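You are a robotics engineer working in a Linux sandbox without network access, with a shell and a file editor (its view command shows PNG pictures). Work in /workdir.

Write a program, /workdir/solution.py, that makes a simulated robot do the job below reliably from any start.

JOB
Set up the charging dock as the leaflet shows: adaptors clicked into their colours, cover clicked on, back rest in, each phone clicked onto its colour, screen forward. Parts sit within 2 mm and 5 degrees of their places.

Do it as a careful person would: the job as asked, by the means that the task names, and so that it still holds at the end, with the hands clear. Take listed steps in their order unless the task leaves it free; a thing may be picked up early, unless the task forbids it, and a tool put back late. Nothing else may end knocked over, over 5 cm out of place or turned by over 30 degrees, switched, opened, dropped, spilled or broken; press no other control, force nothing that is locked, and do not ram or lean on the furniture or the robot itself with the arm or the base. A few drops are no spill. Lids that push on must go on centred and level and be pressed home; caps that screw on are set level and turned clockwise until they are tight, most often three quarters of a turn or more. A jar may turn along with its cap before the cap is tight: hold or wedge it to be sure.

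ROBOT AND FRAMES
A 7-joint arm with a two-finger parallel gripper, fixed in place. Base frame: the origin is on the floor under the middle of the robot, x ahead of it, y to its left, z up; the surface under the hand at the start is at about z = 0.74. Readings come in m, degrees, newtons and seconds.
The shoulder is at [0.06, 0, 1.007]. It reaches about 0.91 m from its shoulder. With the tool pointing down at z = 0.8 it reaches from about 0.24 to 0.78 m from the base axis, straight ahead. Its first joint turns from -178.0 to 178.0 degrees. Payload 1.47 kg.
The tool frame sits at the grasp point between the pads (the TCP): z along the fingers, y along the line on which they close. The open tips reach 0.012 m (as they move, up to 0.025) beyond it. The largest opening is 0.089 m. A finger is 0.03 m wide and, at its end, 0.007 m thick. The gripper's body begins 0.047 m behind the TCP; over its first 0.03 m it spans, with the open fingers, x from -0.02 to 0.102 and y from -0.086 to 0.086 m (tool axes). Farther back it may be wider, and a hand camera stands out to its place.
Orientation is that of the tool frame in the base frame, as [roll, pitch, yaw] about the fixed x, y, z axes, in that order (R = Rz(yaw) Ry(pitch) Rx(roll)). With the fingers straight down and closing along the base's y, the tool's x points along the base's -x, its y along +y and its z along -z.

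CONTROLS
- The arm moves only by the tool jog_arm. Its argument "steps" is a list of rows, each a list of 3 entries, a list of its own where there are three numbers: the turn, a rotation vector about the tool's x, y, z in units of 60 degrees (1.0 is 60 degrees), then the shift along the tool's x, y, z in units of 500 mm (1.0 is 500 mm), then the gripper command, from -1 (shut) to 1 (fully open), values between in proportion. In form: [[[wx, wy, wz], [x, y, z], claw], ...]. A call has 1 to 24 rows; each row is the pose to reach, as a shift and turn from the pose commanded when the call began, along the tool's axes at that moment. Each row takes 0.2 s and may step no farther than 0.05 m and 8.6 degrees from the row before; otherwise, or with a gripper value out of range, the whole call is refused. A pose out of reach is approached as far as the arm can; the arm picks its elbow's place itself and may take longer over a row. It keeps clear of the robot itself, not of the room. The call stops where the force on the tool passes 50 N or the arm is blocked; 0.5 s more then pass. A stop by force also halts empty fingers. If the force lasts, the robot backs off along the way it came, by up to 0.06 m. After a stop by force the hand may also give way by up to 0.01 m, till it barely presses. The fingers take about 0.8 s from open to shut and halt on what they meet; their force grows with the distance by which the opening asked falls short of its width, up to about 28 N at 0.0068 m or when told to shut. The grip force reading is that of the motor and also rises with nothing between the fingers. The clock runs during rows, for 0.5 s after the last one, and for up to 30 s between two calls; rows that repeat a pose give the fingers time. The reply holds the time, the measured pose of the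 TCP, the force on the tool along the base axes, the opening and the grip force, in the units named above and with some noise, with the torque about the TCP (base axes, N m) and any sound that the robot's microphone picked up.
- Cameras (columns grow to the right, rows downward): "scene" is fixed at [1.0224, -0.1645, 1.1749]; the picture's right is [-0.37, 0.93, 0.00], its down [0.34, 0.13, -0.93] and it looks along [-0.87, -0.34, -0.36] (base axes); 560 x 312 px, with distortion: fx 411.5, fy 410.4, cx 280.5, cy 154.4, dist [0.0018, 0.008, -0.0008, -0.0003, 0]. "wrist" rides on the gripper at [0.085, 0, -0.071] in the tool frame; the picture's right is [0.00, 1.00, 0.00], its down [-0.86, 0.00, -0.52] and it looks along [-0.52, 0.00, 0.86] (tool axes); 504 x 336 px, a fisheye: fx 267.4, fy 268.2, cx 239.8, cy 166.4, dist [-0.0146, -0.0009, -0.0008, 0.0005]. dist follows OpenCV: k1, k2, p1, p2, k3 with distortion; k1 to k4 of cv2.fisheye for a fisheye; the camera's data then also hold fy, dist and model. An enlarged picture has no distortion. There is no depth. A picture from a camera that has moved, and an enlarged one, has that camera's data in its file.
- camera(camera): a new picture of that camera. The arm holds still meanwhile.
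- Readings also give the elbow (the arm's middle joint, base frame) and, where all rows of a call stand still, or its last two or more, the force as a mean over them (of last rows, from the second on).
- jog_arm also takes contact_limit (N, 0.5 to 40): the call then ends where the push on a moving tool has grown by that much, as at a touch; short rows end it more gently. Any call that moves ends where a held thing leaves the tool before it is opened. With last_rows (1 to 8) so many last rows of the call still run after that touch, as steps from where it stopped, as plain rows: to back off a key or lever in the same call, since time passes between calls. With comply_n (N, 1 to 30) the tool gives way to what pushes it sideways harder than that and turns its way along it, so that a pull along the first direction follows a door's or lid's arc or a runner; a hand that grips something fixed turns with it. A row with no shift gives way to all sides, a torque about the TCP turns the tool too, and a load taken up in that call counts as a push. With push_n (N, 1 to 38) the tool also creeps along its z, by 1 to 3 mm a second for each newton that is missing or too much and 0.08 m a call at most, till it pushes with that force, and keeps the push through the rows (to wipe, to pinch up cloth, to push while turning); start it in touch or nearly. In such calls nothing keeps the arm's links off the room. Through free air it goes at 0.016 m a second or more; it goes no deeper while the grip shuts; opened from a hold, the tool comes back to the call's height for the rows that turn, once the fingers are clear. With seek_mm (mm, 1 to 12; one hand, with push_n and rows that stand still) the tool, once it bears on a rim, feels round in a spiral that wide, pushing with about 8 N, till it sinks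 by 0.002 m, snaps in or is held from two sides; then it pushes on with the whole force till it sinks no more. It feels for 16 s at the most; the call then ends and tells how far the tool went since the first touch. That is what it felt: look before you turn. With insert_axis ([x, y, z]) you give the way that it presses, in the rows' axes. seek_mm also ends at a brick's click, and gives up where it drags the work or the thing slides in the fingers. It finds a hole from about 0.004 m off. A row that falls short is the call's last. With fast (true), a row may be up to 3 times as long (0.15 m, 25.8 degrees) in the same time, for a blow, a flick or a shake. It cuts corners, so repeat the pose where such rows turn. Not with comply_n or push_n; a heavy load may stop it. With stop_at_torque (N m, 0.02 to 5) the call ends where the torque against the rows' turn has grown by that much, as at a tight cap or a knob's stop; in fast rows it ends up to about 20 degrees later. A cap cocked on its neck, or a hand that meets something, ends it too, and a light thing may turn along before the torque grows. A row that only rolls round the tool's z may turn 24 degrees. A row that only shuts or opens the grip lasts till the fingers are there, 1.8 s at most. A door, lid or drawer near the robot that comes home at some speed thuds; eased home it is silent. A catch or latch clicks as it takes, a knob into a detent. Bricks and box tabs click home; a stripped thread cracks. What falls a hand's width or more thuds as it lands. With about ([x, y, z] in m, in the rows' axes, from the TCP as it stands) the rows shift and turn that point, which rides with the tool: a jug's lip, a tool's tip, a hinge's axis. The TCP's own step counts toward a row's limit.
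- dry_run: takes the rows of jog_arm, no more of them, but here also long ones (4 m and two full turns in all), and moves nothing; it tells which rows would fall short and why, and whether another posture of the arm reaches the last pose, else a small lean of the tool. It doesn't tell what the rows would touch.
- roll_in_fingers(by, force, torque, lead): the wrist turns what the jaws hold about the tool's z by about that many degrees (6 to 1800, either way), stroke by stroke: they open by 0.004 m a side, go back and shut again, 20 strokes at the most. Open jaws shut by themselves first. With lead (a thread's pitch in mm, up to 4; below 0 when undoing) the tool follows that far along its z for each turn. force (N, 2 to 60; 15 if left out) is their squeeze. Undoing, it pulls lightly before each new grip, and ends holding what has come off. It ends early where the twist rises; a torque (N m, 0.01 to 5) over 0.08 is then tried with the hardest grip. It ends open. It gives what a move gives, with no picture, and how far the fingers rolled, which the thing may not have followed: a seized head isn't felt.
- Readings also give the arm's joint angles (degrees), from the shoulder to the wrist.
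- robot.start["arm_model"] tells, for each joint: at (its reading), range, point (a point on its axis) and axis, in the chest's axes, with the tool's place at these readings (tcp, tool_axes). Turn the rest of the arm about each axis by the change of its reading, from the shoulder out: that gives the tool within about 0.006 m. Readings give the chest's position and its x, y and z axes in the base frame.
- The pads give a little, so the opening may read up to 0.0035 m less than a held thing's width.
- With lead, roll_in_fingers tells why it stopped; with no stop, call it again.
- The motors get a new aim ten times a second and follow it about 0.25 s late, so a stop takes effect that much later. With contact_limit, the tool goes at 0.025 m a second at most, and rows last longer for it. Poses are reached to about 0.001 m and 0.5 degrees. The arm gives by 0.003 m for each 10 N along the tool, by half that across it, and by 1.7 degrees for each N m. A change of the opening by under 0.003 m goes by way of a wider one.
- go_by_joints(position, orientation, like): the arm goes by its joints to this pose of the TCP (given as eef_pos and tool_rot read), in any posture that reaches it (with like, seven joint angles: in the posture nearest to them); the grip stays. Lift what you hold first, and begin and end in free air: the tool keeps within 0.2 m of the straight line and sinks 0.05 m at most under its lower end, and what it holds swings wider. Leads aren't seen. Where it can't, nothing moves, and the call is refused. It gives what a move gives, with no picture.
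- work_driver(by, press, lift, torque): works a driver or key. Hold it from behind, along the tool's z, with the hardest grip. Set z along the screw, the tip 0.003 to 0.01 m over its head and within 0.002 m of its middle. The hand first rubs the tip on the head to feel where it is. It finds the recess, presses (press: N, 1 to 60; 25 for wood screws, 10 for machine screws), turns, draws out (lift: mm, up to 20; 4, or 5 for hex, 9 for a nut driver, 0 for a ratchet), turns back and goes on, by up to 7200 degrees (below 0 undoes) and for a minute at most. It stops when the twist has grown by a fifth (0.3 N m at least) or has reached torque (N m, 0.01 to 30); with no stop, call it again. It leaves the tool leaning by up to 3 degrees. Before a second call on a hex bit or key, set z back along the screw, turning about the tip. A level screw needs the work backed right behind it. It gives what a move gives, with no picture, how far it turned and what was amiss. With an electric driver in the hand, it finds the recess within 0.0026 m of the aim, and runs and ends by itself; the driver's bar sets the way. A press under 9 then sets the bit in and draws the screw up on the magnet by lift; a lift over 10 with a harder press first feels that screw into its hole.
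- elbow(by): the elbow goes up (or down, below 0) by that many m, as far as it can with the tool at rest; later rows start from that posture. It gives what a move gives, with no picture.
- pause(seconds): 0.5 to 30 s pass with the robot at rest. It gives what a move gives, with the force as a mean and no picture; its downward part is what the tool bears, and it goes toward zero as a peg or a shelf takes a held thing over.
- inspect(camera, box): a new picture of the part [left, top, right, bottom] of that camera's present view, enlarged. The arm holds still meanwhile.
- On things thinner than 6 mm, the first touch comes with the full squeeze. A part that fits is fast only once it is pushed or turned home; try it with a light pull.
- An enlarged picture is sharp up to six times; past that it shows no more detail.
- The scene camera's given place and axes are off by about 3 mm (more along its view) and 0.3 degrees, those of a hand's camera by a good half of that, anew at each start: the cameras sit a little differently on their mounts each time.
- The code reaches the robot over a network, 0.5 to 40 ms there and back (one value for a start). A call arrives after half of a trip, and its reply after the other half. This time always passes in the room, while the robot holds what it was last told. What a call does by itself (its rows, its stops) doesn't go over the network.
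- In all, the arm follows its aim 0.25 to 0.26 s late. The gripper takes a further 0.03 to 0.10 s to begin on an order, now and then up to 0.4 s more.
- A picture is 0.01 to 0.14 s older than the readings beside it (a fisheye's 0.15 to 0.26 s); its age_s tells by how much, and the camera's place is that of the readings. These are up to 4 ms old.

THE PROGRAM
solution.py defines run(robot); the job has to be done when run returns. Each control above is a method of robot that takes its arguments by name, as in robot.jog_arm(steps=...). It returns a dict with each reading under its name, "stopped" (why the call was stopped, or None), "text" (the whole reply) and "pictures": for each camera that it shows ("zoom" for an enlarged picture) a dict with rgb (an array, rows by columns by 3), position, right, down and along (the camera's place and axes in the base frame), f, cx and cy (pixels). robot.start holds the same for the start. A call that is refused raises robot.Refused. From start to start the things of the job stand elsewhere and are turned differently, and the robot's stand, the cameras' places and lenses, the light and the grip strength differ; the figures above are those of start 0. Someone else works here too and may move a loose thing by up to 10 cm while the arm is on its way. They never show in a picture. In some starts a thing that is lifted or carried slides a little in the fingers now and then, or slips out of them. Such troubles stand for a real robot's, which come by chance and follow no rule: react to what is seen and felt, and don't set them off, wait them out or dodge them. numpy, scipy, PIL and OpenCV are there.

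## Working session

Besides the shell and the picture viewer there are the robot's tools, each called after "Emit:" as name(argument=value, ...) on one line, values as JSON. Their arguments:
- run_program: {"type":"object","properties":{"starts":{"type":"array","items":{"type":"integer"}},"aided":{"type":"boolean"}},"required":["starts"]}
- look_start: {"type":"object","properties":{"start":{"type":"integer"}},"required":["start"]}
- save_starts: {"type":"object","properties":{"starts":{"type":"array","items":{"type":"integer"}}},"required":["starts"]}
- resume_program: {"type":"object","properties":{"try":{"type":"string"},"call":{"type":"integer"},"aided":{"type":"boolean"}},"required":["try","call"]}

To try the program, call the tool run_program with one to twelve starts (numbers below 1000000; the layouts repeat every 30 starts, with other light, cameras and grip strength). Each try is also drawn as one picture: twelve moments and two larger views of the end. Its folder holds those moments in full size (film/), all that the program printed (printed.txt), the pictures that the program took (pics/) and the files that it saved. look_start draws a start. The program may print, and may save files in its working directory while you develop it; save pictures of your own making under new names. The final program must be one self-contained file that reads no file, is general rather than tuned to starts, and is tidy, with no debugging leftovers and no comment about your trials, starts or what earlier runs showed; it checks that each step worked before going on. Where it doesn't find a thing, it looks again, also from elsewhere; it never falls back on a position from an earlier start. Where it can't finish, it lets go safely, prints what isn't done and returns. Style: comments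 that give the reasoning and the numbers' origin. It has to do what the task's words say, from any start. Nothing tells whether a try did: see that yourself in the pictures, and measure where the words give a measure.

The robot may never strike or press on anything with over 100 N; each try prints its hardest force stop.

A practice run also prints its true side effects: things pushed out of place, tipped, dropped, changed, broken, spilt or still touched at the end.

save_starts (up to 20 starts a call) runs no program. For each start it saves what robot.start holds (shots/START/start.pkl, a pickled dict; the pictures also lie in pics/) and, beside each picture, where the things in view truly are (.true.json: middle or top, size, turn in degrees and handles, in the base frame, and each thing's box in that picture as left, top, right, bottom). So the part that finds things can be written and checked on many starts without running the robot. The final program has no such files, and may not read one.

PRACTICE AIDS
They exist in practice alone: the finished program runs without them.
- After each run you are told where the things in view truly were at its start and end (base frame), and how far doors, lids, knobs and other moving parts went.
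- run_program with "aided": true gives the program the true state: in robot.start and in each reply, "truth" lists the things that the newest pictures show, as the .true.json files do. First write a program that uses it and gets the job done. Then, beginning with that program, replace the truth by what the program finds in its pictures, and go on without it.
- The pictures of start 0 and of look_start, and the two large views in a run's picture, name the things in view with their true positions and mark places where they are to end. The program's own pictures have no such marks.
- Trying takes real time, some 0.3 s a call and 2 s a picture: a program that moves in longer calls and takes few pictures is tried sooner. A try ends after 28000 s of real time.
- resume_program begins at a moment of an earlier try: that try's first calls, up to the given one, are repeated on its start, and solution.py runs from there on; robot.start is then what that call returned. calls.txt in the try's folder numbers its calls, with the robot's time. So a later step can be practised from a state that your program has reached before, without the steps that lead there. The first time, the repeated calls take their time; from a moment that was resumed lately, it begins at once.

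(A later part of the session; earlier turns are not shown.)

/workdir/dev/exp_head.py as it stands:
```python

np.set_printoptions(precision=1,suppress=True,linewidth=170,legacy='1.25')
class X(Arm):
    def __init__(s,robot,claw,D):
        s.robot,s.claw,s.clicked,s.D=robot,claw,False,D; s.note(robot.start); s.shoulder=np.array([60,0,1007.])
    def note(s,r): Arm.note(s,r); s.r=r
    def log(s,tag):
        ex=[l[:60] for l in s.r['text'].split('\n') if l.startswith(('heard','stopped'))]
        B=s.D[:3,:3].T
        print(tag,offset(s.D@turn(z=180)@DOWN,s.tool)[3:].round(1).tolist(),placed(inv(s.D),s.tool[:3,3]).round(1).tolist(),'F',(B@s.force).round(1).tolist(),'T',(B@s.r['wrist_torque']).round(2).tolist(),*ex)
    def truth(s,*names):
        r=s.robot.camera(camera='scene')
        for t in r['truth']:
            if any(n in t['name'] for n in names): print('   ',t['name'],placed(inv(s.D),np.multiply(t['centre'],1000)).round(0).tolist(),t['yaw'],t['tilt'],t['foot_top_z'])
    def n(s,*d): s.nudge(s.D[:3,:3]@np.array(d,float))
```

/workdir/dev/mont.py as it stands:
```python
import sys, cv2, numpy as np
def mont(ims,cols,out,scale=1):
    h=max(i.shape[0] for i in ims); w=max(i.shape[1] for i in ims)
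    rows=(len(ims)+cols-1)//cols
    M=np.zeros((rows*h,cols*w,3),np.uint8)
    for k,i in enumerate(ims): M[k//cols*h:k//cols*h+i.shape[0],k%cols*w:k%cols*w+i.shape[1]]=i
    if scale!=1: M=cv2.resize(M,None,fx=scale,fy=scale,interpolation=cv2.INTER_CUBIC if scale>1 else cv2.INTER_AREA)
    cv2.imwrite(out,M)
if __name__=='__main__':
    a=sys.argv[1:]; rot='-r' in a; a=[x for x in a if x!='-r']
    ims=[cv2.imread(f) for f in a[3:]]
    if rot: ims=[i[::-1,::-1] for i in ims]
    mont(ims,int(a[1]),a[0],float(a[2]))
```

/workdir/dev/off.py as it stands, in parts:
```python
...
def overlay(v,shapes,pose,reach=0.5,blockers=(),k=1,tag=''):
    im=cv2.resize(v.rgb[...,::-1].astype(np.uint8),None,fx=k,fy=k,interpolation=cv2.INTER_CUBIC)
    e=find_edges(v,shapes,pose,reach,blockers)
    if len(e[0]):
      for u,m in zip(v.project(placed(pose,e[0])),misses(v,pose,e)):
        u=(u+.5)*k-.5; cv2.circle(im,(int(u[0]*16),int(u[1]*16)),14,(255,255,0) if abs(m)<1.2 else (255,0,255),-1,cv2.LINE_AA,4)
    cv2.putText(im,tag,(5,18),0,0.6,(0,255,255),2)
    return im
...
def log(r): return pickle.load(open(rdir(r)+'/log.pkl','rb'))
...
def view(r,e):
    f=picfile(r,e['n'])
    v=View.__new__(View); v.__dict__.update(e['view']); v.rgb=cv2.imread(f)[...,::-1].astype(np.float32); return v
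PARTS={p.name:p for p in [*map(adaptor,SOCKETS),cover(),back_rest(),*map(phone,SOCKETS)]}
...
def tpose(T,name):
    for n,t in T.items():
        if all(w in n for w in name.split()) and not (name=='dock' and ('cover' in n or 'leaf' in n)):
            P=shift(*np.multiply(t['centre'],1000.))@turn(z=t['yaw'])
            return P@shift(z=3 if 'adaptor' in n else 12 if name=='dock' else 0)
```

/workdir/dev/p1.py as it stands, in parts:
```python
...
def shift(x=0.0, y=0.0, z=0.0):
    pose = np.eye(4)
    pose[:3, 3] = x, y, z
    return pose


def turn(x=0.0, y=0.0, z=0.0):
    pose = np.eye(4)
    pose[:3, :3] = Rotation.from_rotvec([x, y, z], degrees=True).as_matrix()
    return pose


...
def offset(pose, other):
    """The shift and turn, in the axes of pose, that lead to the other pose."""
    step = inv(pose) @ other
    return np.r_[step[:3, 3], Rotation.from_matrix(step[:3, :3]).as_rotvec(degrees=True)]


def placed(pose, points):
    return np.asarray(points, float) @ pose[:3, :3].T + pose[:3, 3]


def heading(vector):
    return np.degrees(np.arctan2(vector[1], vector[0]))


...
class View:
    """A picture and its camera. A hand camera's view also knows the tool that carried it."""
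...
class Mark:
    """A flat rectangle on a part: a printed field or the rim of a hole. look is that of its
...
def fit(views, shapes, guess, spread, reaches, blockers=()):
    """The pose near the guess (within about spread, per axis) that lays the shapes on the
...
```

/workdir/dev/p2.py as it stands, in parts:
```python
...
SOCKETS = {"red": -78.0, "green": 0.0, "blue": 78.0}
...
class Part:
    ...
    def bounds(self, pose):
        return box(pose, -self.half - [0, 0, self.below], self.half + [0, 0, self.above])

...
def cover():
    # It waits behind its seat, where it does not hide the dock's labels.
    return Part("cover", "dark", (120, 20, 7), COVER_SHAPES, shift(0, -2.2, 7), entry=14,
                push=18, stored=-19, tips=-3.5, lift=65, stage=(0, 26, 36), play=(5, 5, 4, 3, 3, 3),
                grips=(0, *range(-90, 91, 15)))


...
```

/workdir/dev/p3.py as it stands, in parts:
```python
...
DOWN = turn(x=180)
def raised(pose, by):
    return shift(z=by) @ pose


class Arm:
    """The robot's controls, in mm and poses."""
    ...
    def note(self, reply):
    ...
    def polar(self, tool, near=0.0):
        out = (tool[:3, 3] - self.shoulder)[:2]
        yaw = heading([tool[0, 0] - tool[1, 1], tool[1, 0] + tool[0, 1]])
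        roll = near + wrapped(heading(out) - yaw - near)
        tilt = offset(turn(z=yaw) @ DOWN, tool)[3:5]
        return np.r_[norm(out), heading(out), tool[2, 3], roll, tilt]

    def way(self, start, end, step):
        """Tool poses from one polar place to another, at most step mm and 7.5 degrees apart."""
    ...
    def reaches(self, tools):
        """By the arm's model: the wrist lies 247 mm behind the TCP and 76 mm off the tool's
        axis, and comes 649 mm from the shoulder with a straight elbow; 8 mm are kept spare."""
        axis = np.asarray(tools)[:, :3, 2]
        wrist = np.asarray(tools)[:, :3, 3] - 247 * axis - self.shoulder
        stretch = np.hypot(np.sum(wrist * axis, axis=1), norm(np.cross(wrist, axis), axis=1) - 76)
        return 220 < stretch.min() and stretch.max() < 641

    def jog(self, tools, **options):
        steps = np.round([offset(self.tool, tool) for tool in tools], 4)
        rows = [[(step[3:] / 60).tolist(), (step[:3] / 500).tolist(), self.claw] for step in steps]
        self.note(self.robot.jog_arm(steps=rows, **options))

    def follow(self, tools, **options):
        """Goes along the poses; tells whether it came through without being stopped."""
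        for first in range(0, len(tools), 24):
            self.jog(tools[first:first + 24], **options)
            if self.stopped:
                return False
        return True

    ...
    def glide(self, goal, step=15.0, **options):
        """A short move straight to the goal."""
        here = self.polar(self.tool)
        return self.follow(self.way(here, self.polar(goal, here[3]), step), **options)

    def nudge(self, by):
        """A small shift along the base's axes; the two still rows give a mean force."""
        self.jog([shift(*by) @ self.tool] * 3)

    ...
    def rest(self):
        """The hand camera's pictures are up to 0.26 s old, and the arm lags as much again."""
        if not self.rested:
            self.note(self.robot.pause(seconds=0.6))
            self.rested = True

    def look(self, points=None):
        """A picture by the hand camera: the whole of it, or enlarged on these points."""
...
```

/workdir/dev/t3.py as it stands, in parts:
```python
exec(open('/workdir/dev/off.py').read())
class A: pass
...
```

Emit:
run_program(starts=[6], aided=true)

```text
start 6: the program ran to its end; ended at 13 s after 7 calls; force stops 0; side effects: none; picture: runs/021_start6/film.png
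truly, at the start (base frame, m): white back rest middle [0.746, 0.15, 0.784], turned -90.0 degrees; red adaptor middle [0.698, 0.365, 0.766], turned -90.0 degrees; green adaptor middle [0.578, 0.365, 0.766], turned -90.0 degrees; blue adaptor middle [0.638, 0.365, 0.766], turned -90.0 degrees; dark dock cover middle [0.462, 0.109, 0.752], turned -124.0 degrees; red cased phone middle [0.716, -0.119, 0.812], turned -90.0 degrees; green cased phone middle [0.56, -0.045, 0.812], turned -90.0 degrees; blue cased phone middle [0.638, -0.082, 0.812], turned -90.0 degrees; white charging dock middle [0.648, 0.15, 0.76], turned -90.0 degrees; grey work board middle [0.638, 0.15, 0.755], turned -90.0 degrees
truly, at the end (base frame, m): white back rest middle [0.746, 0.15, 0.784], turned -90.0 degrees; red adaptor middle [0.698, 0.365, 0.766], turned -90.0 degrees; green adaptor middle [0.578, 0.365, 0.766], turned -90.0 degrees; blue adaptor middle [0.638, 0.365, 0.766], turned -90.0 degrees; dark dock cover middle [0.462, 0.109, 0.752], turned -124.0 degrees; red cased phone middle [0.716, -0.119, 0.812], turned -90.0 degrees; green cased phone middle [0.56, -0.045, 0.812], turned -90.0 degrees; blue cased phone middle [0.638, -0.082, 0.812], turned -90.0 degrees; white charging dock middle [0.648, 0.15, 0.76], turned -90.0 degrees; grey work board middle [0.638, 0.15, 0.755], turned -90.0 degrees
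start 0.0 [87.4, -37.4, -66.8, 118.2, -34.5, 80.5, -147.9] [0.4836, 0.0249, 1.0118] [-179.9, 0.0, 180.0] None
gbj 1.1 [68.3, -20.4, -57.1, 119.8, -18.1, 72.4, -161.5] [0.4838, 0.025, 1.0113] [-179.8, 0.1, 180.0] None
gbj 2.2 [47.3, -13.7, -39.9, 120.4, -9.5, 70.3, -168.7] [0.4835, 0.0252, 1.0117] [-179.9, 0.2, 180.0] None
gbj 3.5 [18.3, -10.5, -13.7, 120.6, -2.8, 69.5, -174.2] [0.4837, 0.0253, 1.0115] [-179.9, 0.1, 180.0] None
t: 3.5
eef_pos: [0.4837, 0.0253, 1.0115]
tool_rot: [-179.9, 0.1, 180.0]
wrist_force: [0.7, -0.8, -0.4]
wrist_torque: [-0.02, -0.02, -0.01]
grip_width: 0.0886
finger_force: 0.1
joint angles: [18.3, -10.5, -13.7, 120.6, -2.8, 69.5, -174.2]
elbow: [0.0622, -0.012, 1.3034]
chest position: [-0.0, 0.0, 1.0071]
chest axes: [[1.0, 0.0, 0.0], [0.0, 1.0, 0.0], [0.0, 0.0, 1.0]]
pure roll 5.1 [8.9, -10.1, -5.1, 120.2, -1.1, 69.9, -58.4] [0.484, 0.0249, 1.012] [180.0, 0.1, 62.7] None
pure roll back 6.6 [17.9, -10.5, -13.4, 120.5, -2.5, 69.6, -174.5] [0.4837, 0.0251, 1.0114] [179.9, 0.1, 180.0] None
mixed roll 10.3 [7.9, -11.7, -4.0, 121.9, -1.1, 69.8, -60.4] [0.4756, 0.0247, 1.0118] [179.9, 0.2, 64.7] None
gbj roll 13.2 [12.8, -10.2, -8.7, 120.4, -1.7, 69.8, -175.3] [0.4837, 0.0246, 1.012] [-180.0, 0.0, 180.0] None
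```

```bash
cd /workdir; cat dev/p1.py dev/p2.py dev/p3.py dev/exp_head.py > solution.py; cat >> solution.py <<'E'
def run(robot):
    print(robot.start['text'])
    r=robot.camera(camera='scene'); r=robot.camera(camera='wrist')
E
```

```text
(no output)
```

Emit:
resume_program(try="020_start25", call=159, aided=true)

```text
start 25: the program ran to its end; ended at 158 s after 2 calls; force stops 1, the hardest at 50 N; side effects: dock board is still touched; picture: runs/022_start25/film.png
truly, at the start (base frame, m): white back rest middle [0.696, 0.2, 0.784], turned -90.0 degrees; red adaptor middle [0.648, 0.415, 0.766], turned -90.0 degrees; green adaptor middle [0.528, 0.415, 0.766], turned -90.0 degrees; blue adaptor middle [0.588, 0.415, 0.766], turned -90.0 degrees; dark dock cover middle [0.665, 0.48, 0.755], turned 172.0 degrees; red cased phone middle [0.666, -0.069, 0.812], turned -90.0 degrees; green cased phone middle [0.51, 0.005, 0.812], turned -90.0 degrees; blue cased phone middle [0.588, -0.032, 0.812], turned -90.0 degrees; white charging dock middle [0.598, 0.2, 0.76], turned -90.0 degrees; grey work board middle [0.588, 0.2, 0.755], turned -90.0 degrees
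truly, at the end (base frame, m): white back rest middle [0.696, 0.2, 0.784], turned -90.0 degrees; red adaptor middle [0.598, 0.278, 0.776], turned -90.0 degrees; green adaptor middle [0.598, 0.201, 0.776], turned -90.0 degrees; blue adaptor middle [0.598, 0.122, 0.776], turned -90.0 degrees; dark dock cover middle [0.663, 0.47, 0.755], turned 173.0 degrees; red cased phone middle [0.666, -0.069, 0.812], turned -90.0 degrees; green cased phone middle [0.51, 0.005, 0.812], turned -90.0 degrees; blue cased phone middle [0.588, -0.032, 0.812], turned -90.0 degrees; white charging dock middle [0.598, 0.2, 0.76], turned -90.0 degrees; grey work board middle [0.588, 0.2, 0.755], turned -90.0 degrees; dock leaflet middle [0.845, 0.203, 0.873], turned -91.0 degrees
t: 158.2
eef_pos: [0.6518, 0.4702, 0.7746]
tool_rot: [177.9, -17.4, -8.0]
wrist_force: [-1.1, -0.1, -0.3]
wrist_torque: [-0.02, 0.03, 0.01]
grip_width: 0.0562
finger_force: 0.0
joint angles: [49.9, 71.0, -19.3, 42.8, 3.7, 58.3, 51.5]
elbow: [0.2634, 0.2146, 1.0588]
joints allow a turn about the tool's z of: [130.0, -240.0]
chest position: [-0.0001, -0.0, 1.0072]
chest axes: [[1.0, 0.0, 0.0001], [0.0, 1.0, 0.0], [-0.0001, 0.0, 1.0]]
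stops so far: 1, the hardest at 50 N
stopped in row 2: the force on the tool passed its limit at 50 N (the readings are from after the stop); the commanded pose is now the measured one
```

```bash
cd /workdir; cat > dev/t4.py <<'E'
exec(open('/workdir/dev/off.py').read())
r='20s25'; L=log(r); e=[e for e in L['fits'] if e['n']==158][0]; v=view(r,e)
class A(Arm):
    def __init__(s): pass
a=A(); a.tool=v.tool; a.mount=v.mount; a.opening=v.opening; a.roll=44.4; a.shoulder=np.array([60,0,1007.])
j=Job(a); lk=[l for l in L['looks'] if l['n']==158][0]; j.board=j.dock=lk['board']
for p in j.parts:
    p.pose=p.home=tpose(L['looks'][5]['truth'] ,p.name.replace('dark ','')) if tpose(L['looks'][5]['truth'] ,p.name.replace('dark ','')) is not None else tpose(lk['truth'],p.name)
for p in j.adaptors: p.fitted=True
j.cover.pose=None
def travel(*goals):
    legs = next((legs for legs in map(j.route, goals) if legs is not None), None)
    for leg in legs:
        print('leg',len(leg),a.polar(leg[0]).round(0),a.polar(leg[-1]).round(0),a.reaches(leg))
        axis=leg[:,:3,2]; wrist=leg[:,:3,3]-247*axis-a.shoulder
        print(np.hypot(np.sum(wrist * axis, axis=1), norm(np.cross(wrist, axis), axis=1) - 76).round(0))
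j.travel=travel
print(a.polar(a.tool))
j.aim(placed(j.board,(-130,-55,0)),330,heading(j.board[:,0])+90,25)
E
python3 dev/t4.py
```

```text
[770.5   38.67 805.7   46.8    1.44  20.2 ]
leg 4 [770.  39. 836.  47.   1.  20.] [770.  39. 926.  47.   1.  20.] False
[638. 640. 644. 650.]
leg 6 [738.  38. 938.  45.   1.  21.] [ 576.   35. 1000.   35.   -0.   25.] True
[617. 585. 554. 523. 492. 463.]
```

```bash
cd /workdir; cat dev/p1.py dev/p2.py dev/p3.py dev/exp_head.py > solution.py; cat >> solution.py <<'E'
def run(robot):
    r=robot.pause(seconds=0.5)
    a=X.__new__(X); a.robot=robot; a.claw=2*56/89-1; a.clicked=False; a.note(r); a.shoulder=np.array([60,0,1007.])
    def show(tag,r): print(tag,r['t'],r['joint angles'],r['eef_pos'],r['tool_rot'],r['stopped'],[l for l in r['text'].split('\n') if 'reach' in l])
    show('start',r); T=a.tool
    steps=np.round([offset(T,raised(T,30*k)) for k in (1,2,3,4)],4)
    rows=[[(s[3:]/60).tolist(),(s[:3]/500).tolist(),a.claw] for s in steps]
    print(robot.dry_run(steps=rows)['text'])
    a.jog([raised(T,30)]); show('30',a.r)
    a.jog([raised(T,60)]); show('60',a.r)
    a.jog([raised(T,30),T]); show('0',a.r)
    a.jog([raised(T,30),raised(T,60)]); show('30,60',a.r)
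    a.jog([raised(T,90),raised(T,120)]); show('90,120',a.r)
E
```

```text
(no output)
```

Emit:
resume_program(try="020_start25", call=158, aided=true)

```text
start 25: the program ran to its end; ended at 163 s after 7 calls; force stops 0; side effects: none; picture: runs/023_start25/film.png
truly, at the start (base frame, m): white back rest middle [0.696, 0.2, 0.784], turned -90.0 degrees; red adaptor middle [0.648, 0.415, 0.766], turned -90.0 degrees; green adaptor middle [0.528, 0.415, 0.766], turned -90.0 degrees; blue adaptor middle [0.588, 0.415, 0.766], turned -90.0 degrees; dark dock cover middle [0.665, 0.48, 0.755], turned 172.0 degrees; red cased phone middle [0.666, -0.069, 0.812], turned -90.0 degrees; green cased phone middle [0.51, 0.005, 0.812], turned -90.0 degrees; blue cased phone middle [0.588, -0.032, 0.812], turned -90.0 degrees; white charging dock middle [0.598, 0.2, 0.76], turned -90.0 degrees; grey work board middle [0.588, 0.2, 0.755], turned -90.0 degrees
truly, at the end (base frame, m): white back rest middle [0.696, 0.2, 0.784], turned -90.0 degrees; red adaptor middle [0.598, 0.278, 0.776], turned -90.0 degrees; green adaptor middle [0.598, 0.201, 0.776], turned -90.0 degrees; blue adaptor middle [0.598, 0.122, 0.776], turned -90.0 degrees; dark dock cover middle [0.665, 0.48, 0.755], turned 172.0 degrees; red cased phone middle [0.666, -0.069, 0.812], turned -90.0 degrees; green cased phone middle [0.51, 0.005, 0.812], turned -90.0 degrees; blue cased phone middle [0.588, -0.032, 0.812], turned -90.0 degrees; white charging dock middle [0.598, 0.2, 0.76], turned -90.0 degrees; dock leaflet middle [0.845, 0.203, 0.873], turned -91.0 degrees; grey work board middle [0.588, 0.2, 0.755], turned -90.0 degrees
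start 156.5 [57.3, 71.7, -38.3, 44.4, 24.4, 56.6, 44.4] [0.6615, 0.4815, 0.8053] [-178.6, -20.2, -8.4] None []
every row is in reach
30 158.0 [57.6, 69.0, -38.5, 44.5, 23.6, 59.0, 44.2] [0.6597, 0.4819, 0.8343] [-178.6, -20.2, -8.4] None []
60 158.9 [56.4, 67.5, -38.5, 41.2, 22.7, 62.9, 44.2] [0.6619, 0.4808, 0.8668] [-178.5, -20.3, -8.4] None []
0 160.6 [56.9, 71.2, -37.1, 45.0, 23.0, 56.2, 44.7] [0.6621, 0.4794, 0.8043] [-178.7, -20.2, -8.4] None []
30,60 161.5 [54.7, 69.1, -37.0, 37.1, 21.2, 64.9, 45.3] [0.6625, 0.4834, 0.8663] [-178.7, -20.1, -8.4] None []
90,120 163.0 [50.0, 69.2, -33.6, 24.6, 17.4, 74.5, 46.9] [0.661, 0.4816, 0.9242] [-178.4, -20.5, -8.5] None []
```

```bash
cd /workdir; cat dev/p1.py dev/p2.py dev/p3.py dev/exp_head.py > solution.py; cat >> solution.py <<'E'
def run(robot):
    r=robot.pause(seconds=0.5)
    a=X.__new__(X); a.robot=robot; a.claw=2*56/89-1; a.clicked=False; a.note(r); a.shoulder=np.array([60,0,1007.])
    def show(tag,r): print(tag,r['t'],r['joint angles'],r['eef_pos'],r['tool_rot'],r['stopped'],[l for l in r['text'].split('\n') if 'reach' in l])
    show('start',r); T=a.tool
    a.jog([raised(T,30*k) for k in (1,2,3)]); show('30..90',a.r)
    a.jog([raised(T,30*k) for k in (2,1,0)]); show('0',a.r)
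    a.jog([raised(T,30.2*k) for k in (1,2,3,4)]); show('30..120',a.r)
E
```

```text
(no output)
```

Emit:
resume_program(try="020_start25", call=158, aided=true)

```text
start 25: the program ran to its end; ended at 160 s after 4 calls; force stops 0; side effects: none; picture: runs/024_start25/film.png
truly, at the start (base frame, m): white back rest middle [0.696, 0.2, 0.784], turned -90.0 degrees; red adaptor middle [0.648, 0.415, 0.766], turned -90.0 degrees; green adaptor middle [0.528, 0.415, 0.766], turned -90.0 degrees; blue adaptor middle [0.588, 0.415, 0.766], turned -90.0 degrees; dark dock cover middle [0.665, 0.48, 0.755], turned 172.0 degrees; red cased phone middle [0.666, -0.069, 0.812], turned -90.0 degrees; green cased phone middle [0.51, 0.005, 0.812], turned -90.0 degrees; blue cased phone middle [0.588, -0.032, 0.812], turned -90.0 degrees; white charging dock middle [0.598, 0.2, 0.76], turned -90.0 degrees; grey work board middle [0.588, 0.2, 0.755], turned -90.0 degrees
truly, at the end (base frame, m): white back rest middle [0.696, 0.2, 0.784], turned -90.0 degrees; red adaptor middle [0.598, 0.278, 0.776], turned -90.0 degrees; green adaptor middle [0.598, 0.201, 0.776], turned -90.0 degrees; blue adaptor middle [0.598, 0.122, 0.776], turned -90.0 degrees; dark dock cover middle [0.665, 0.48, 0.755], turned 172.0 degrees; red cased phone middle [0.666, -0.069, 0.812], turned -90.0 degrees; green cased phone middle [0.51, 0.005, 0.812], turned -90.0 degrees; blue cased phone middle [0.588, -0.032, 0.812], turned -90.0 degrees; white charging dock middle [0.598, 0.2, 0.76], turned -90.0 degrees; dock leaflet middle [0.845, 0.203, 0.873], turned -91.0 degrees; grey work board middle [0.588, 0.2, 0.755], turned -90.0 degrees
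start 156.5 [57.3, 71.7, -38.3, 44.4, 24.4, 56.6, 44.4] [0.6617, 0.4818, 0.8053] [-178.6, -20.2, -8.4] None []
30..90 157.7 [54.8, 67.3, -38.2, 35.7, 21.8, 67.9, 44.9] [0.6595, 0.4835, 0.8964] [-178.5, -20.3, -8.4] None []
0 159.0 [56.1, 71.9, -36.4, 43.0, 22.4, 56.9, 45.1] [0.6637, 0.4815, 0.8048] [-178.6, -20.2, -8.4] None []
30..120 160.3 [50.0, 71.2, -40.8, 21.2, 24.9, 77.0, 45.6] [0.6606, 0.4798, 0.927] [-178.6, -20.2, -8.4] None []
```

```bash
cd /workdir; python3 - <<'E'
s=open('solution.py').read()
s=s[:s.index("    a.jog([raised(T,30*k) for k in (1,2,3)])")]+"    a.jog([raised(T,31.5*k) for k in (1,2,3,4)]); show('30..126',a.r)\n"
open('solution.py','w').write(s)
E
```

```text
(no output)
```

Emit:
resume_program(try="020_start25", call=158, aided=true)

```text
start 25: the program ran to its end; ended at 158 s after 2 calls; force stops 0; side effects: none; picture: runs/025_start25/film.png
truly, at the start (base frame, m): white back rest middle [0.696, 0.2, 0.784], turned -90.0 degrees; red adaptor middle [0.648, 0.415, 0.766], turned -90.0 degrees; green adaptor middle [0.528, 0.415, 0.766], turned -90.0 degrees; blue adaptor middle [0.588, 0.415, 0.766], turned -90.0 degrees; dark dock cover middle [0.665, 0.48, 0.755], turned 172.0 degrees; red cased phone middle [0.666, -0.069, 0.812], turned -90.0 degrees; green cased phone middle [0.51, 0.005, 0.812], turned -90.0 degrees; blue cased phone middle [0.588, -0.032, 0.812], turned -90.0 degrees; white charging dock middle [0.598, 0.2, 0.76], turned -90.0 degrees; grey work board middle [0.588, 0.2, 0.755], turned -90.0 degrees
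truly, at the end (base frame, m): white back rest middle [0.696, 0.2, 0.784], turned -90.0 degrees; red adaptor middle [0.598, 0.278, 0.776], turned -90.0 degrees; green adaptor middle [0.598, 0.201, 0.776], turned -90.0 degrees; blue adaptor middle [0.598, 0.122, 0.776], turned -90.0 degrees; dark dock cover middle [0.665, 0.48, 0.755], turned 172.0 degrees; red cased phone middle [0.666, -0.069, 0.812], turned -90.0 degrees; green cased phone middle [0.51, 0.005, 0.812], turned -90.0 degrees; blue cased phone middle [0.588, -0.032, 0.812], turned -90.0 degrees; white charging dock middle [0.598, 0.2, 0.76], turned -90.0 degrees; dock leaflet middle [0.845, 0.203, 0.873], turned -91.0 degrees; grey work board middle [0.588, 0.2, 0.755], turned -90.0 degrees
start 156.5 [57.3, 71.7, -38.3, 44.4, 24.4, 56.6, 44.4] [0.6617, 0.4818, 0.8053] [-178.6, -20.2, -8.4] None []
30..126 158.4 [50.7, 71.1, -43.7, 21.6, 27.5, 77.1, 45.3] [0.6599, 0.4811, 0.9305] [-178.4, -20.5, -8.4] None []
```

```bash
cd /workdir; cat dev/p1.py dev/p2.py dev/p3.py dev/p4.py dev/hooks.py | diff - runs/020_start25/solution.py | head -30; sed -n 150,160p runs/020_start25/calls.txt; echo
```

```text
150 145.4 s jog_arm
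151 146.6 s jog_arm
152 147.7 s jog_arm
153 148.8 s jog_arm
154 152.6 s jog_arm
155 153.5 s jog_arm
156 154.3 s jog_arm
157 155.4 s pause
158 155.4 s inspect
159 158.2 s jog_arm
160 160.5 s jog_arm
```

```bash
cd /workdir; grep -c "pop" runs/020_*/log.txt; grep -h -B3 -A3 "pop" runs/020_*/log.txt | cut -c1-150 | head -40; cat dev/p1.py dev/p2.py dev/p3.py > solution.py; cat >> solution.py <<'E'
def run(robot):
    v=View(robot.start['pictures']['scene'])
    t=[t for t in robot.start['truth'] if 'leaf' in t['name']]
    print(t)
    a=Arm(robot)
    D=shift(648,150,772)@turn(z=-90)
    tool=turn(z=-90+90+180)@DOWN@turn(y=-20)
    tool=shift(*(placed(D,(0,200,90))-placed(tool@a.mount,(0,0,330))))@tool
    print(a.polar(tool),a.polar(a.tool,a.roll))
    a.follow(a.way(a.polar(a.tool,a.roll),a.polar(tool,a.roll),30))
    a.look(); a.look(placed(D,[(-150,160,-10),(150,160,-10),(-150,260,200),(150,260,200)]))
E
ls runs/020_start13/pics | head -20
```

```text
runs/020_start10/log.txt:0
runs/020_start13/log.txt:0
runs/020_start25/log.txt:0
runs/020_start4/log.txt:0
runs/020_start6/log.txt:0
runs/020_start7/log.txt:0
runs/020_start8/log.txt:0
runs/020_start9/log.txt:0
000_scene.json
000_scene.png
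000_wrist.json
000_wrist.png
001_scene.json
001_scene.png
006_wrist.json
006_wrist.png
007_zoom.json
007_zoom.png
010_zoom.json
010_zoom.png
014_zoom.json
014_zoom.png
018_zoom.json
018_zoom.png
021_wrist.json
021_wrist.png
022_zoom.json
022_zoom.png
```

```bash
cd /workdir; ls -t runs/00*/pics/*zoom*.png pics/* 2>/dev/null | tail -30
```

```text
runs/008_start14/pics/058_zoom.png
runs/008_start14/pics/059_zoom.png
runs/008_start14/pics/060_zoom.png
runs/008_start14/pics/066_zoom.png
runs/008_start14/pics/067_zoom.png
runs/008_start14/pics/068_zoom.png
runs/008_start14/pics/072_zoom.png
runs/008_start14/pics/073_zoom.png
runs/008_start14/pics/074_zoom.png
runs/008_start14/pics/081_zoom.png
runs/008_start14/pics/089_zoom.png
runs/008_start14/pics/097_zoom.png
runs/008_start14/pics/105_zoom.png
runs/008_start14/pics/113_zoom.png
runs/008_start14/pics/121_zoom.png
runs/009_start14/pics/013_zoom.png
runs/009_start14/pics/017_zoom.png
runs/009_start14/pics/027_zoom.png
runs/009_start14/pics/040_zoom.png
runs/009_start14/pics/045_zoom.png
runs/009_start14/pics/057_zoom.png
runs/009_start14/pics/060_zoom.png
runs/009_start14/pics/071_zoom.png
runs/009_start14/pics/084_zoom.png
runs/009_start14/pics/088_zoom.png
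runs/009_start14/pics/100_zoom.png
runs/009_start14/pics/104_zoom.png
runs/009_start14/pics/114_zoom.png
runs/009_start14/pics/118_zoom.png
runs/009_start14/pics/122_zoom.png
```

Emit:
run_program(starts=[6], aided=true)

```text
start 6: the program ran to its end; ended at 3 s after 4 calls; force stops 0; side effects: none; picture: runs/026_start6/film.png
truly, at the start (base frame, m): white back rest middle [0.746, 0.15, 0.784], turned -90.0 degrees; red adaptor middle [0.698, 0.365, 0.766], turned -90.0 degrees; green adaptor middle [0.578, 0.365, 0.766], turned -90.0 degrees; blue adaptor middle [0.638, 0.365, 0.766], turned -90.0 degrees; dark dock cover middle [0.462, 0.109, 0.752], turned -124.0 degrees; red cased phone middle [0.716, -0.119, 0.812], turned -90.0 degrees; green cased phone middle [0.56, -0.045, 0.812], turned -90.0 degrees; blue cased phone middle [0.638, -0.082, 0.812], turned -90.0 degrees; white charging dock middle [0.648, 0.15, 0.76], turned -90.0 degrees; grey work board middle [0.638, 0.15, 0.755], turned -90.0 degrees
truly, at the end (base frame, m): white back rest middle [0.746, 0.15, 0.784], turned -90.0 degrees; red adaptor middle [0.698, 0.365, 0.766], turned -90.0 degrees; green adaptor middle [0.578, 0.365, 0.766], turned -90.0 degrees; blue adaptor middle [0.638, 0.365, 0.766], turned -90.0 degrees; dark dock cover middle [0.462, 0.109, 0.752], turned -124.0 degrees; red cased phone middle [0.716, -0.119, 0.812], turned -90.0 degrees; green cased phone middle [0.56, -0.045, 0.812], turned -90.0 degrees; blue cased phone middle [0.638, -0.082, 0.812], turned -90.0 degrees; white charging dock middle [0.648, 0.15, 0.76], turned -90.0 degrees; grey work board middle [0.638, 0.15, 0.755], turned -90.0 degrees; dock leaflet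 middle [0.917, 0.115, 0.873], turned -88.0 degrees
[]
[ 6.52359376e+02  1.32205069e+01  1.03149248e+03 -1.66779493e+02
 -1.85914019e-31 -2.00000000e+01] [ 4.24331203e+02  3.36408196e+00  1.01180000e+03 -1.76635918e+02
  1.00000000e-01  6.55354254e-34]
```

```bash
cd /workdir; python3 - <<'E'
import cv2,glob
f=sorted(glob.glob('runs/026_start6/pics/*zoom.png'))[-1]
cv2.imwrite('dev/a.png',cv2.resize(cv2.imread(f),None,fx=1.8,fy=1.8,interpolation=cv2.INTER_CUBIC))
E
```

```text
(no output)
```

View /workdir/dev/a.png

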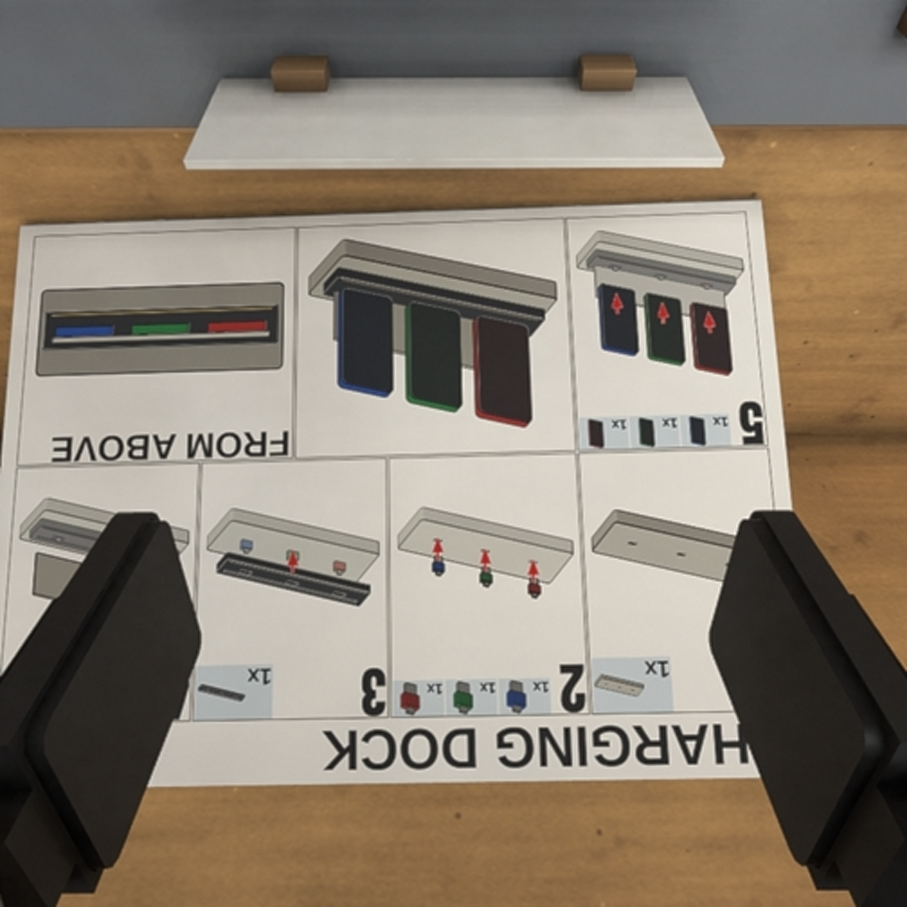

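```bash
cd /workdir; cat dev/p1.py dev/p2.py dev/p3.py dev/exp_head.py > solution.py; python3 - <<'E' >> solution.py
exec(open('/workdir/dev/off.py').read())
e=[e for e in log('20s25')['fits'] if e['n']==219][0]
print('D=np.array(',e['pose'].round(5).tolist(),')')
E
cat >> solution.py <<'E'
def run(robot):
    a=X(robot,-1,D); a.rest(); T0=a.tool.copy()
    P=lambda: placed(inv(D),placed(a.tool,(0,0,70))).round(1).tolist()
    print('start',P(),a.r['joint angles'])
    goal=placed(a.tool,(0,0,70))-D[:3,:3]@[0.3,0.8,0]
    E=lambda: (D[:3,:3].T@(placed(a.tool,(0,0,70))-goal)).round(1).tolist()
    print('pure z steps')
    for dz in (2.5,2.5,-2.5,-2.5,2.5,-2.5): a.jog([raised(a.tool,dz)],contact_limit=4); print(E(),end=' ')
    print('\nhalf corrections, lateral only')
    for k in range(5):
        e=goal-placed(a.tool,(0,0,70)); a.jog([shift(*0.5*e)@a.tool],contact_limit=4); print(E(),end=' ')
    print('\npure z steps')
    for dz in (2.5,2.5,-2.5,-2.5,2.5,-2.5): a.jog([raised(a.tool,dz)],contact_limit=4); print(E(),end=' ')
    print('\nseek')
    e=goal+D[:3,:3]@[0,1.6,0]-placed(a.tool,(0,0,70)); a.jog([shift(*e)@a.tool]); print(E())
    a.glide(raised(a.tool,-16),2,contact_limit=3); print(E()); a.log('touch')
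    a.jog([a.tool]*2,push_n=8,seek_mm=3,insert_axis=(-a.tool[2,:3]).tolist()); print(E()); a.log('seek'); print(a.r['text'][-420:])
    a.nudge((0,0,0)); a.log('after'); a.truth('rest','dock')
E
```

```text
(no output)
```

Emit:
resume_program(try="020_start25", call=224, aided=true)

```text
start 25: the program ran to its end; ended at 250 s after 23 calls; force stops 1, the hardest at 50 N; side effects: dock rest is still touched; picture: runs/027_start25/film.png
truly, at the start (base frame, m): white back rest middle [0.696, 0.2, 0.784], turned -90.0 degrees; red adaptor middle [0.648, 0.415, 0.766], turned -90.0 degrees; green adaptor middle [0.528, 0.415, 0.766], turned -90.0 degrees; blue adaptor middle [0.588, 0.415, 0.766], turned -90.0 degrees; dark dock cover middle [0.665, 0.48, 0.755], turned 172.0 degrees; red cased phone middle [0.666, -0.069, 0.812], turned -90.0 degrees; green cased phone middle [0.51, 0.005, 0.812], turned -90.0 degrees; blue cased phone middle [0.588, -0.032, 0.812], turned -90.0 degrees; white charging dock middle [0.598, 0.2, 0.76], turned -90.0 degrees; grey work board middle [0.588, 0.2, 0.755], turned -90.0 degrees
truly, at the end (base frame, m): white back rest middle [0.605, 0.2, 0.81], turned -90.0 degrees; red adaptor middle [0.598, 0.278, 0.776], turned -90.0 degrees; dark dock cover middle [0.596, 0.2, 0.779], turned -90.0 degrees; red cased phone middle [0.666, -0.069, 0.812], turned -90.0 degrees; green cased phone middle [0.51, 0.005, 0.812], turned -90.0 degrees; blue cased phone middle [0.588, -0.032, 0.812], turned -90.0 degrees; white charging dock middle [0.598, 0.2, 0.76], turned -90.0 degrees; grey work board middle [0.588, 0.2, 0.755], turned -90.0 degrees; dock leaflet middle [0.845, 0.203, 0.873],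 turned -91.0 degrees
start [-31.9, 9.1, 18.7] [10.1, 30.5, 15.6, 94.4, -9.5, 56.2, -61.3]
pure z steps
[0.2, 1.1, 2.3] [0.3, 0.9, 5.3] [0.5, 0.6, 2.3] [0.7, 0.9, 0.1] [-0.4, 1.8, 3.2] [-0.1, 1.4, 0.3] 
half corrections, lateral only
[0.9, 0.8, 0.3] [-0.3, 0.0, 0.0] [-0.1, 0.1, 0.1] [-0.2, 0.1, 0.0] [0.8, 0.7, -0.4] 
pure z steps
[0.7, 0.6, 2.7] [0.9, 0.5, 5.5] [0.6, 1.2, 1.8] [1.1, 0.1, -0.7] [1.2, -0.0, 2.2] [1.0, -0.1, -0.6] 
seek
[-1.1, 1.0, 0.6]
[-0.6, 0.6, -15.2]
touch [-0.2, 0.1, 0.0] [-32.7, 8.7, 73.5] F [0.3, -0.4, -0.2] T [-0.06, -0.05, -0.01]
[-0.6, 0.1, -15.4]
seek [-2.0, 0.4, -0.0] [-32.3, 6.0, 73.3] F [-0.1, -2.4, 6.6] T [0.07, -0.01, -0.06] stopped in row 2: it sank and bears again, or is held from t
10.4, 50.8, -60.3]
elbow: [0.2442, 0.0469, 1.2345]
joints allow a turn about the tool's z of: [270.0, -140.0]
the tool went since the first touch: [-0.0031, -0.0007, 0.0]
chest position: [0.0, -0.0, 1.0072]
chest axes: [[1.0, 0.0, 0.0], [0.0, 1.0, 0.0], [0.0, 0.0, 1.0]]
stops so far: 1, the hardest at 50 N
stopped in row 2: it sank and bears again, or is held from two sides; the commanded pose is now the measured one
after [-2.1, 0.4, 0.1] [-32.3, 6.0, 73.3] F [-1.1, 1.4, -0.1] T [0.13, -0.03, -0.05]
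    white back rest [-0.0, 7.0, 38.0] -90.0 2 [0.774, 0.846]
    dark dock cover [-0.0, -2.0, 7.0] -90.0 0 [0.772, 0.786]
    white charging dock [-0.0, -0.0, -12.0] -90.0 0 [0.748, 0.772]
    dock leaflet [-3.0, 247.0, 101.0] -91.0 0 [0.74, 1.005]
```

```bash
cd /workdir; cat > dev/t4.py <<'E'
exec(open('/workdir/dev/off.py').read())
ims=[]
for r in ['20s4','20s8','20s9','20s13','17s2','17s3','19s3','16s14','15s0']:
    try:
        L=log(r); lk=L['looks'][-1]; v=view(r,lk)
    except Exception as ex: print(r,ex); continue
    D=[e for e in L['fits'] if e['name']=='dock'][-1]['pose']; D=shift(*D[:3,3])@turn(z=heading(D[:,0]))
    ph=[PARTS[c+' phone'].bounds(D@PARTS[c+' phone'].seat) for c in SOCKETS]
    seat=D@PARTS['white back rest'].seat
    T=tpose(lk['truth'],'back rest')
    print(r,'eye',placed(inv(D),v.pose[:3,3]).round(0),'true',None if T is None else offset(D,T)[:3].round(1),[t['tilt'] for n,t in lk['truth'].items() if 'rest' in n])
    best=None
    for nm,sh in (('mark',[Mark((0,0,36),(110,2),0.5,None)]),('solid',PARTS['white back rest'].shapes)):
      for a in (0,-3):
        g=seat@shift(z=-30)@turn(x=a)@shift(z=30)
        pose,share=fit([v],sh,g,[.5,2,.3,.01,.01,.2] if nm=='mark' else [.5,1,.3,2,.01,.2],(2,1,.6),ph)
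        print('   ',nm,a,'top y %.1f'%placed(inv(seat)@pose,(0,0,36))[1],'share %.2f'%share,offset(seat,pose).round(1))
        if nm=='mark' and (best is None or share>best[1]): best=(pose,share,sh)
    ims.append(overlay(v,best[2],best[0],.6,ph,tag=r))
mont(ims[:6],3,'/workdir/dev/a.png',0.9)
E
python3 dev/t4.py
```

```text
20s4 eye [-25.  22. 303.] true [-1.   7.7 38.4] [0]
    mark 0 top y -0.1 share 0.00 [-0.1 -0.1  0.   0.   0.   0. ]
    mark -3 top y 3.8 share 0.00 [-0.   1.9 -0.1 -3.   0.   0. ]
    solid 0 top y -0.1 share 0.00 [-0.  -0.4  0.  -0.4  0.   0. ]
    solid -3 top y 3.9 share 0.00 [-0.   1.6 -0.  -3.6  0.   0. ]
20s8 eye [-24.  21. 303.] true [-1.3  8.1 38.2] [0]
    mark 0 top y -0.0 share 0.00 [-0.2 -0.   0.   0.   0.   0.1]
    mark -3 top y 3.9 share 0.00 [-0.   2.  -0.1 -3.   0.   0.1]
    solid 0 top y 0.0 share 0.00 [-0.  -0.1  0.  -0.2  0.   0.2]
    solid -3 top y 2.4 share 0.00 [-0.   1.5 -0.  -1.4  0.   0.1]
20s9 eye [-25.  21. 303.] true [ 0.6  7.7 37.9] [0]
    mark 0 top y 0.0 share 0.69 [-0.1  0.   0.  -0.  -0.  -0.1]
    mark -3 top y 4.0 share 0.20 [-0.   2.1 -0.1 -3.  -0.  -0.1]
    solid 0 top y -0.0 share 0.72 [-0.1 -0.2  0.  -0.2  0.  -0. ]
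    solid -3 top y 2.4 share 0.20 [-0.   1.5 -0.  -1.4 -0.  -0. ]
20s13 eye [-26.  21. 304.] true [ 0.1  8.9 38.1] [0]
    mark 0 top y 0.3 share 0.74 [ 0.1  0.3 -0.  -0.  -0.  -0.2]
    mark -3 top y 4.2 share 0.20 [ 0.1  2.3 -0.1 -3.  -0.  -0.1]
    solid 0 top y 0.3 share 0.75 [ 0.   0.2  0.  -0.2 -0.  -0.1]
    solid -3 top y 2.5 share 0.50 [ 0.   1.8 -0.1 -1.1 -0.  -0.1]
17s2 eye [-84.   1. 339.] true [-0.2 10.2 38.4] [4]
    mark 0 top y -1.4 share 0.00 [ 0.  -1.4 -0.   0.  -0.   0.1]
    mark -3 top y 4.6 share 0.80 [-0.1  2.7 -0.1 -3.  -0.  -0. ]
    solid 0 top y -1.4 share 0.00 [ 0.  -0.6 -0.   1.4 -0.   0.2]
    solid -3 top y 4.3 share 0.33 [-0.1  1.7 -0.  -4.2 -0.  -0.1]
17s3 eye [-84.   1. 336.] true [ 0.2  8.2 37.7] [0]
    mark 0 top y 0.0 share 0.90 [-0.1  0.   0.  -0.  -0.  -0.1]
    mark -3 top y 4.2 share 0.20 [-0.   2.3 -0.1 -3.  -0.  -0.1]
    solid 0 top y 0.1 share 0.88 [-0.1 -0.   0.  -0.2 -0.  -0.1]
    solid -3 top y 0.1 share 0.88 [-0.1  0.   0.  -0.1 -0.  -0.1]
19s3 [Errno 2] No such file or directory: '/workdir/runs/019_start3/log.pkl'
16s14 [Errno 2] No such file or directory: '/workdir/runs/016_start14/log.pkl'
15s0 eye [-164.  -11.  223.] true [-0.2 10.  37.9] [3]
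    mark 0 top y 0.3 share 0.20 [-0.2  0.3 -0.  -0.  -0.   0. ]
    mark -3 top y 4.3 share 0.60 [ 0.8  2.4  0.  -3.   0.  -0. ]
    solid 0 top y 3.9 share 0.00 [ 0.   1.9  0.  -3.2  0.  -0.2]
    solid -3 top y 4.1 share 0.00 [ 0.   2.1 -0.1 -3.2 -0.  -0.1]
```

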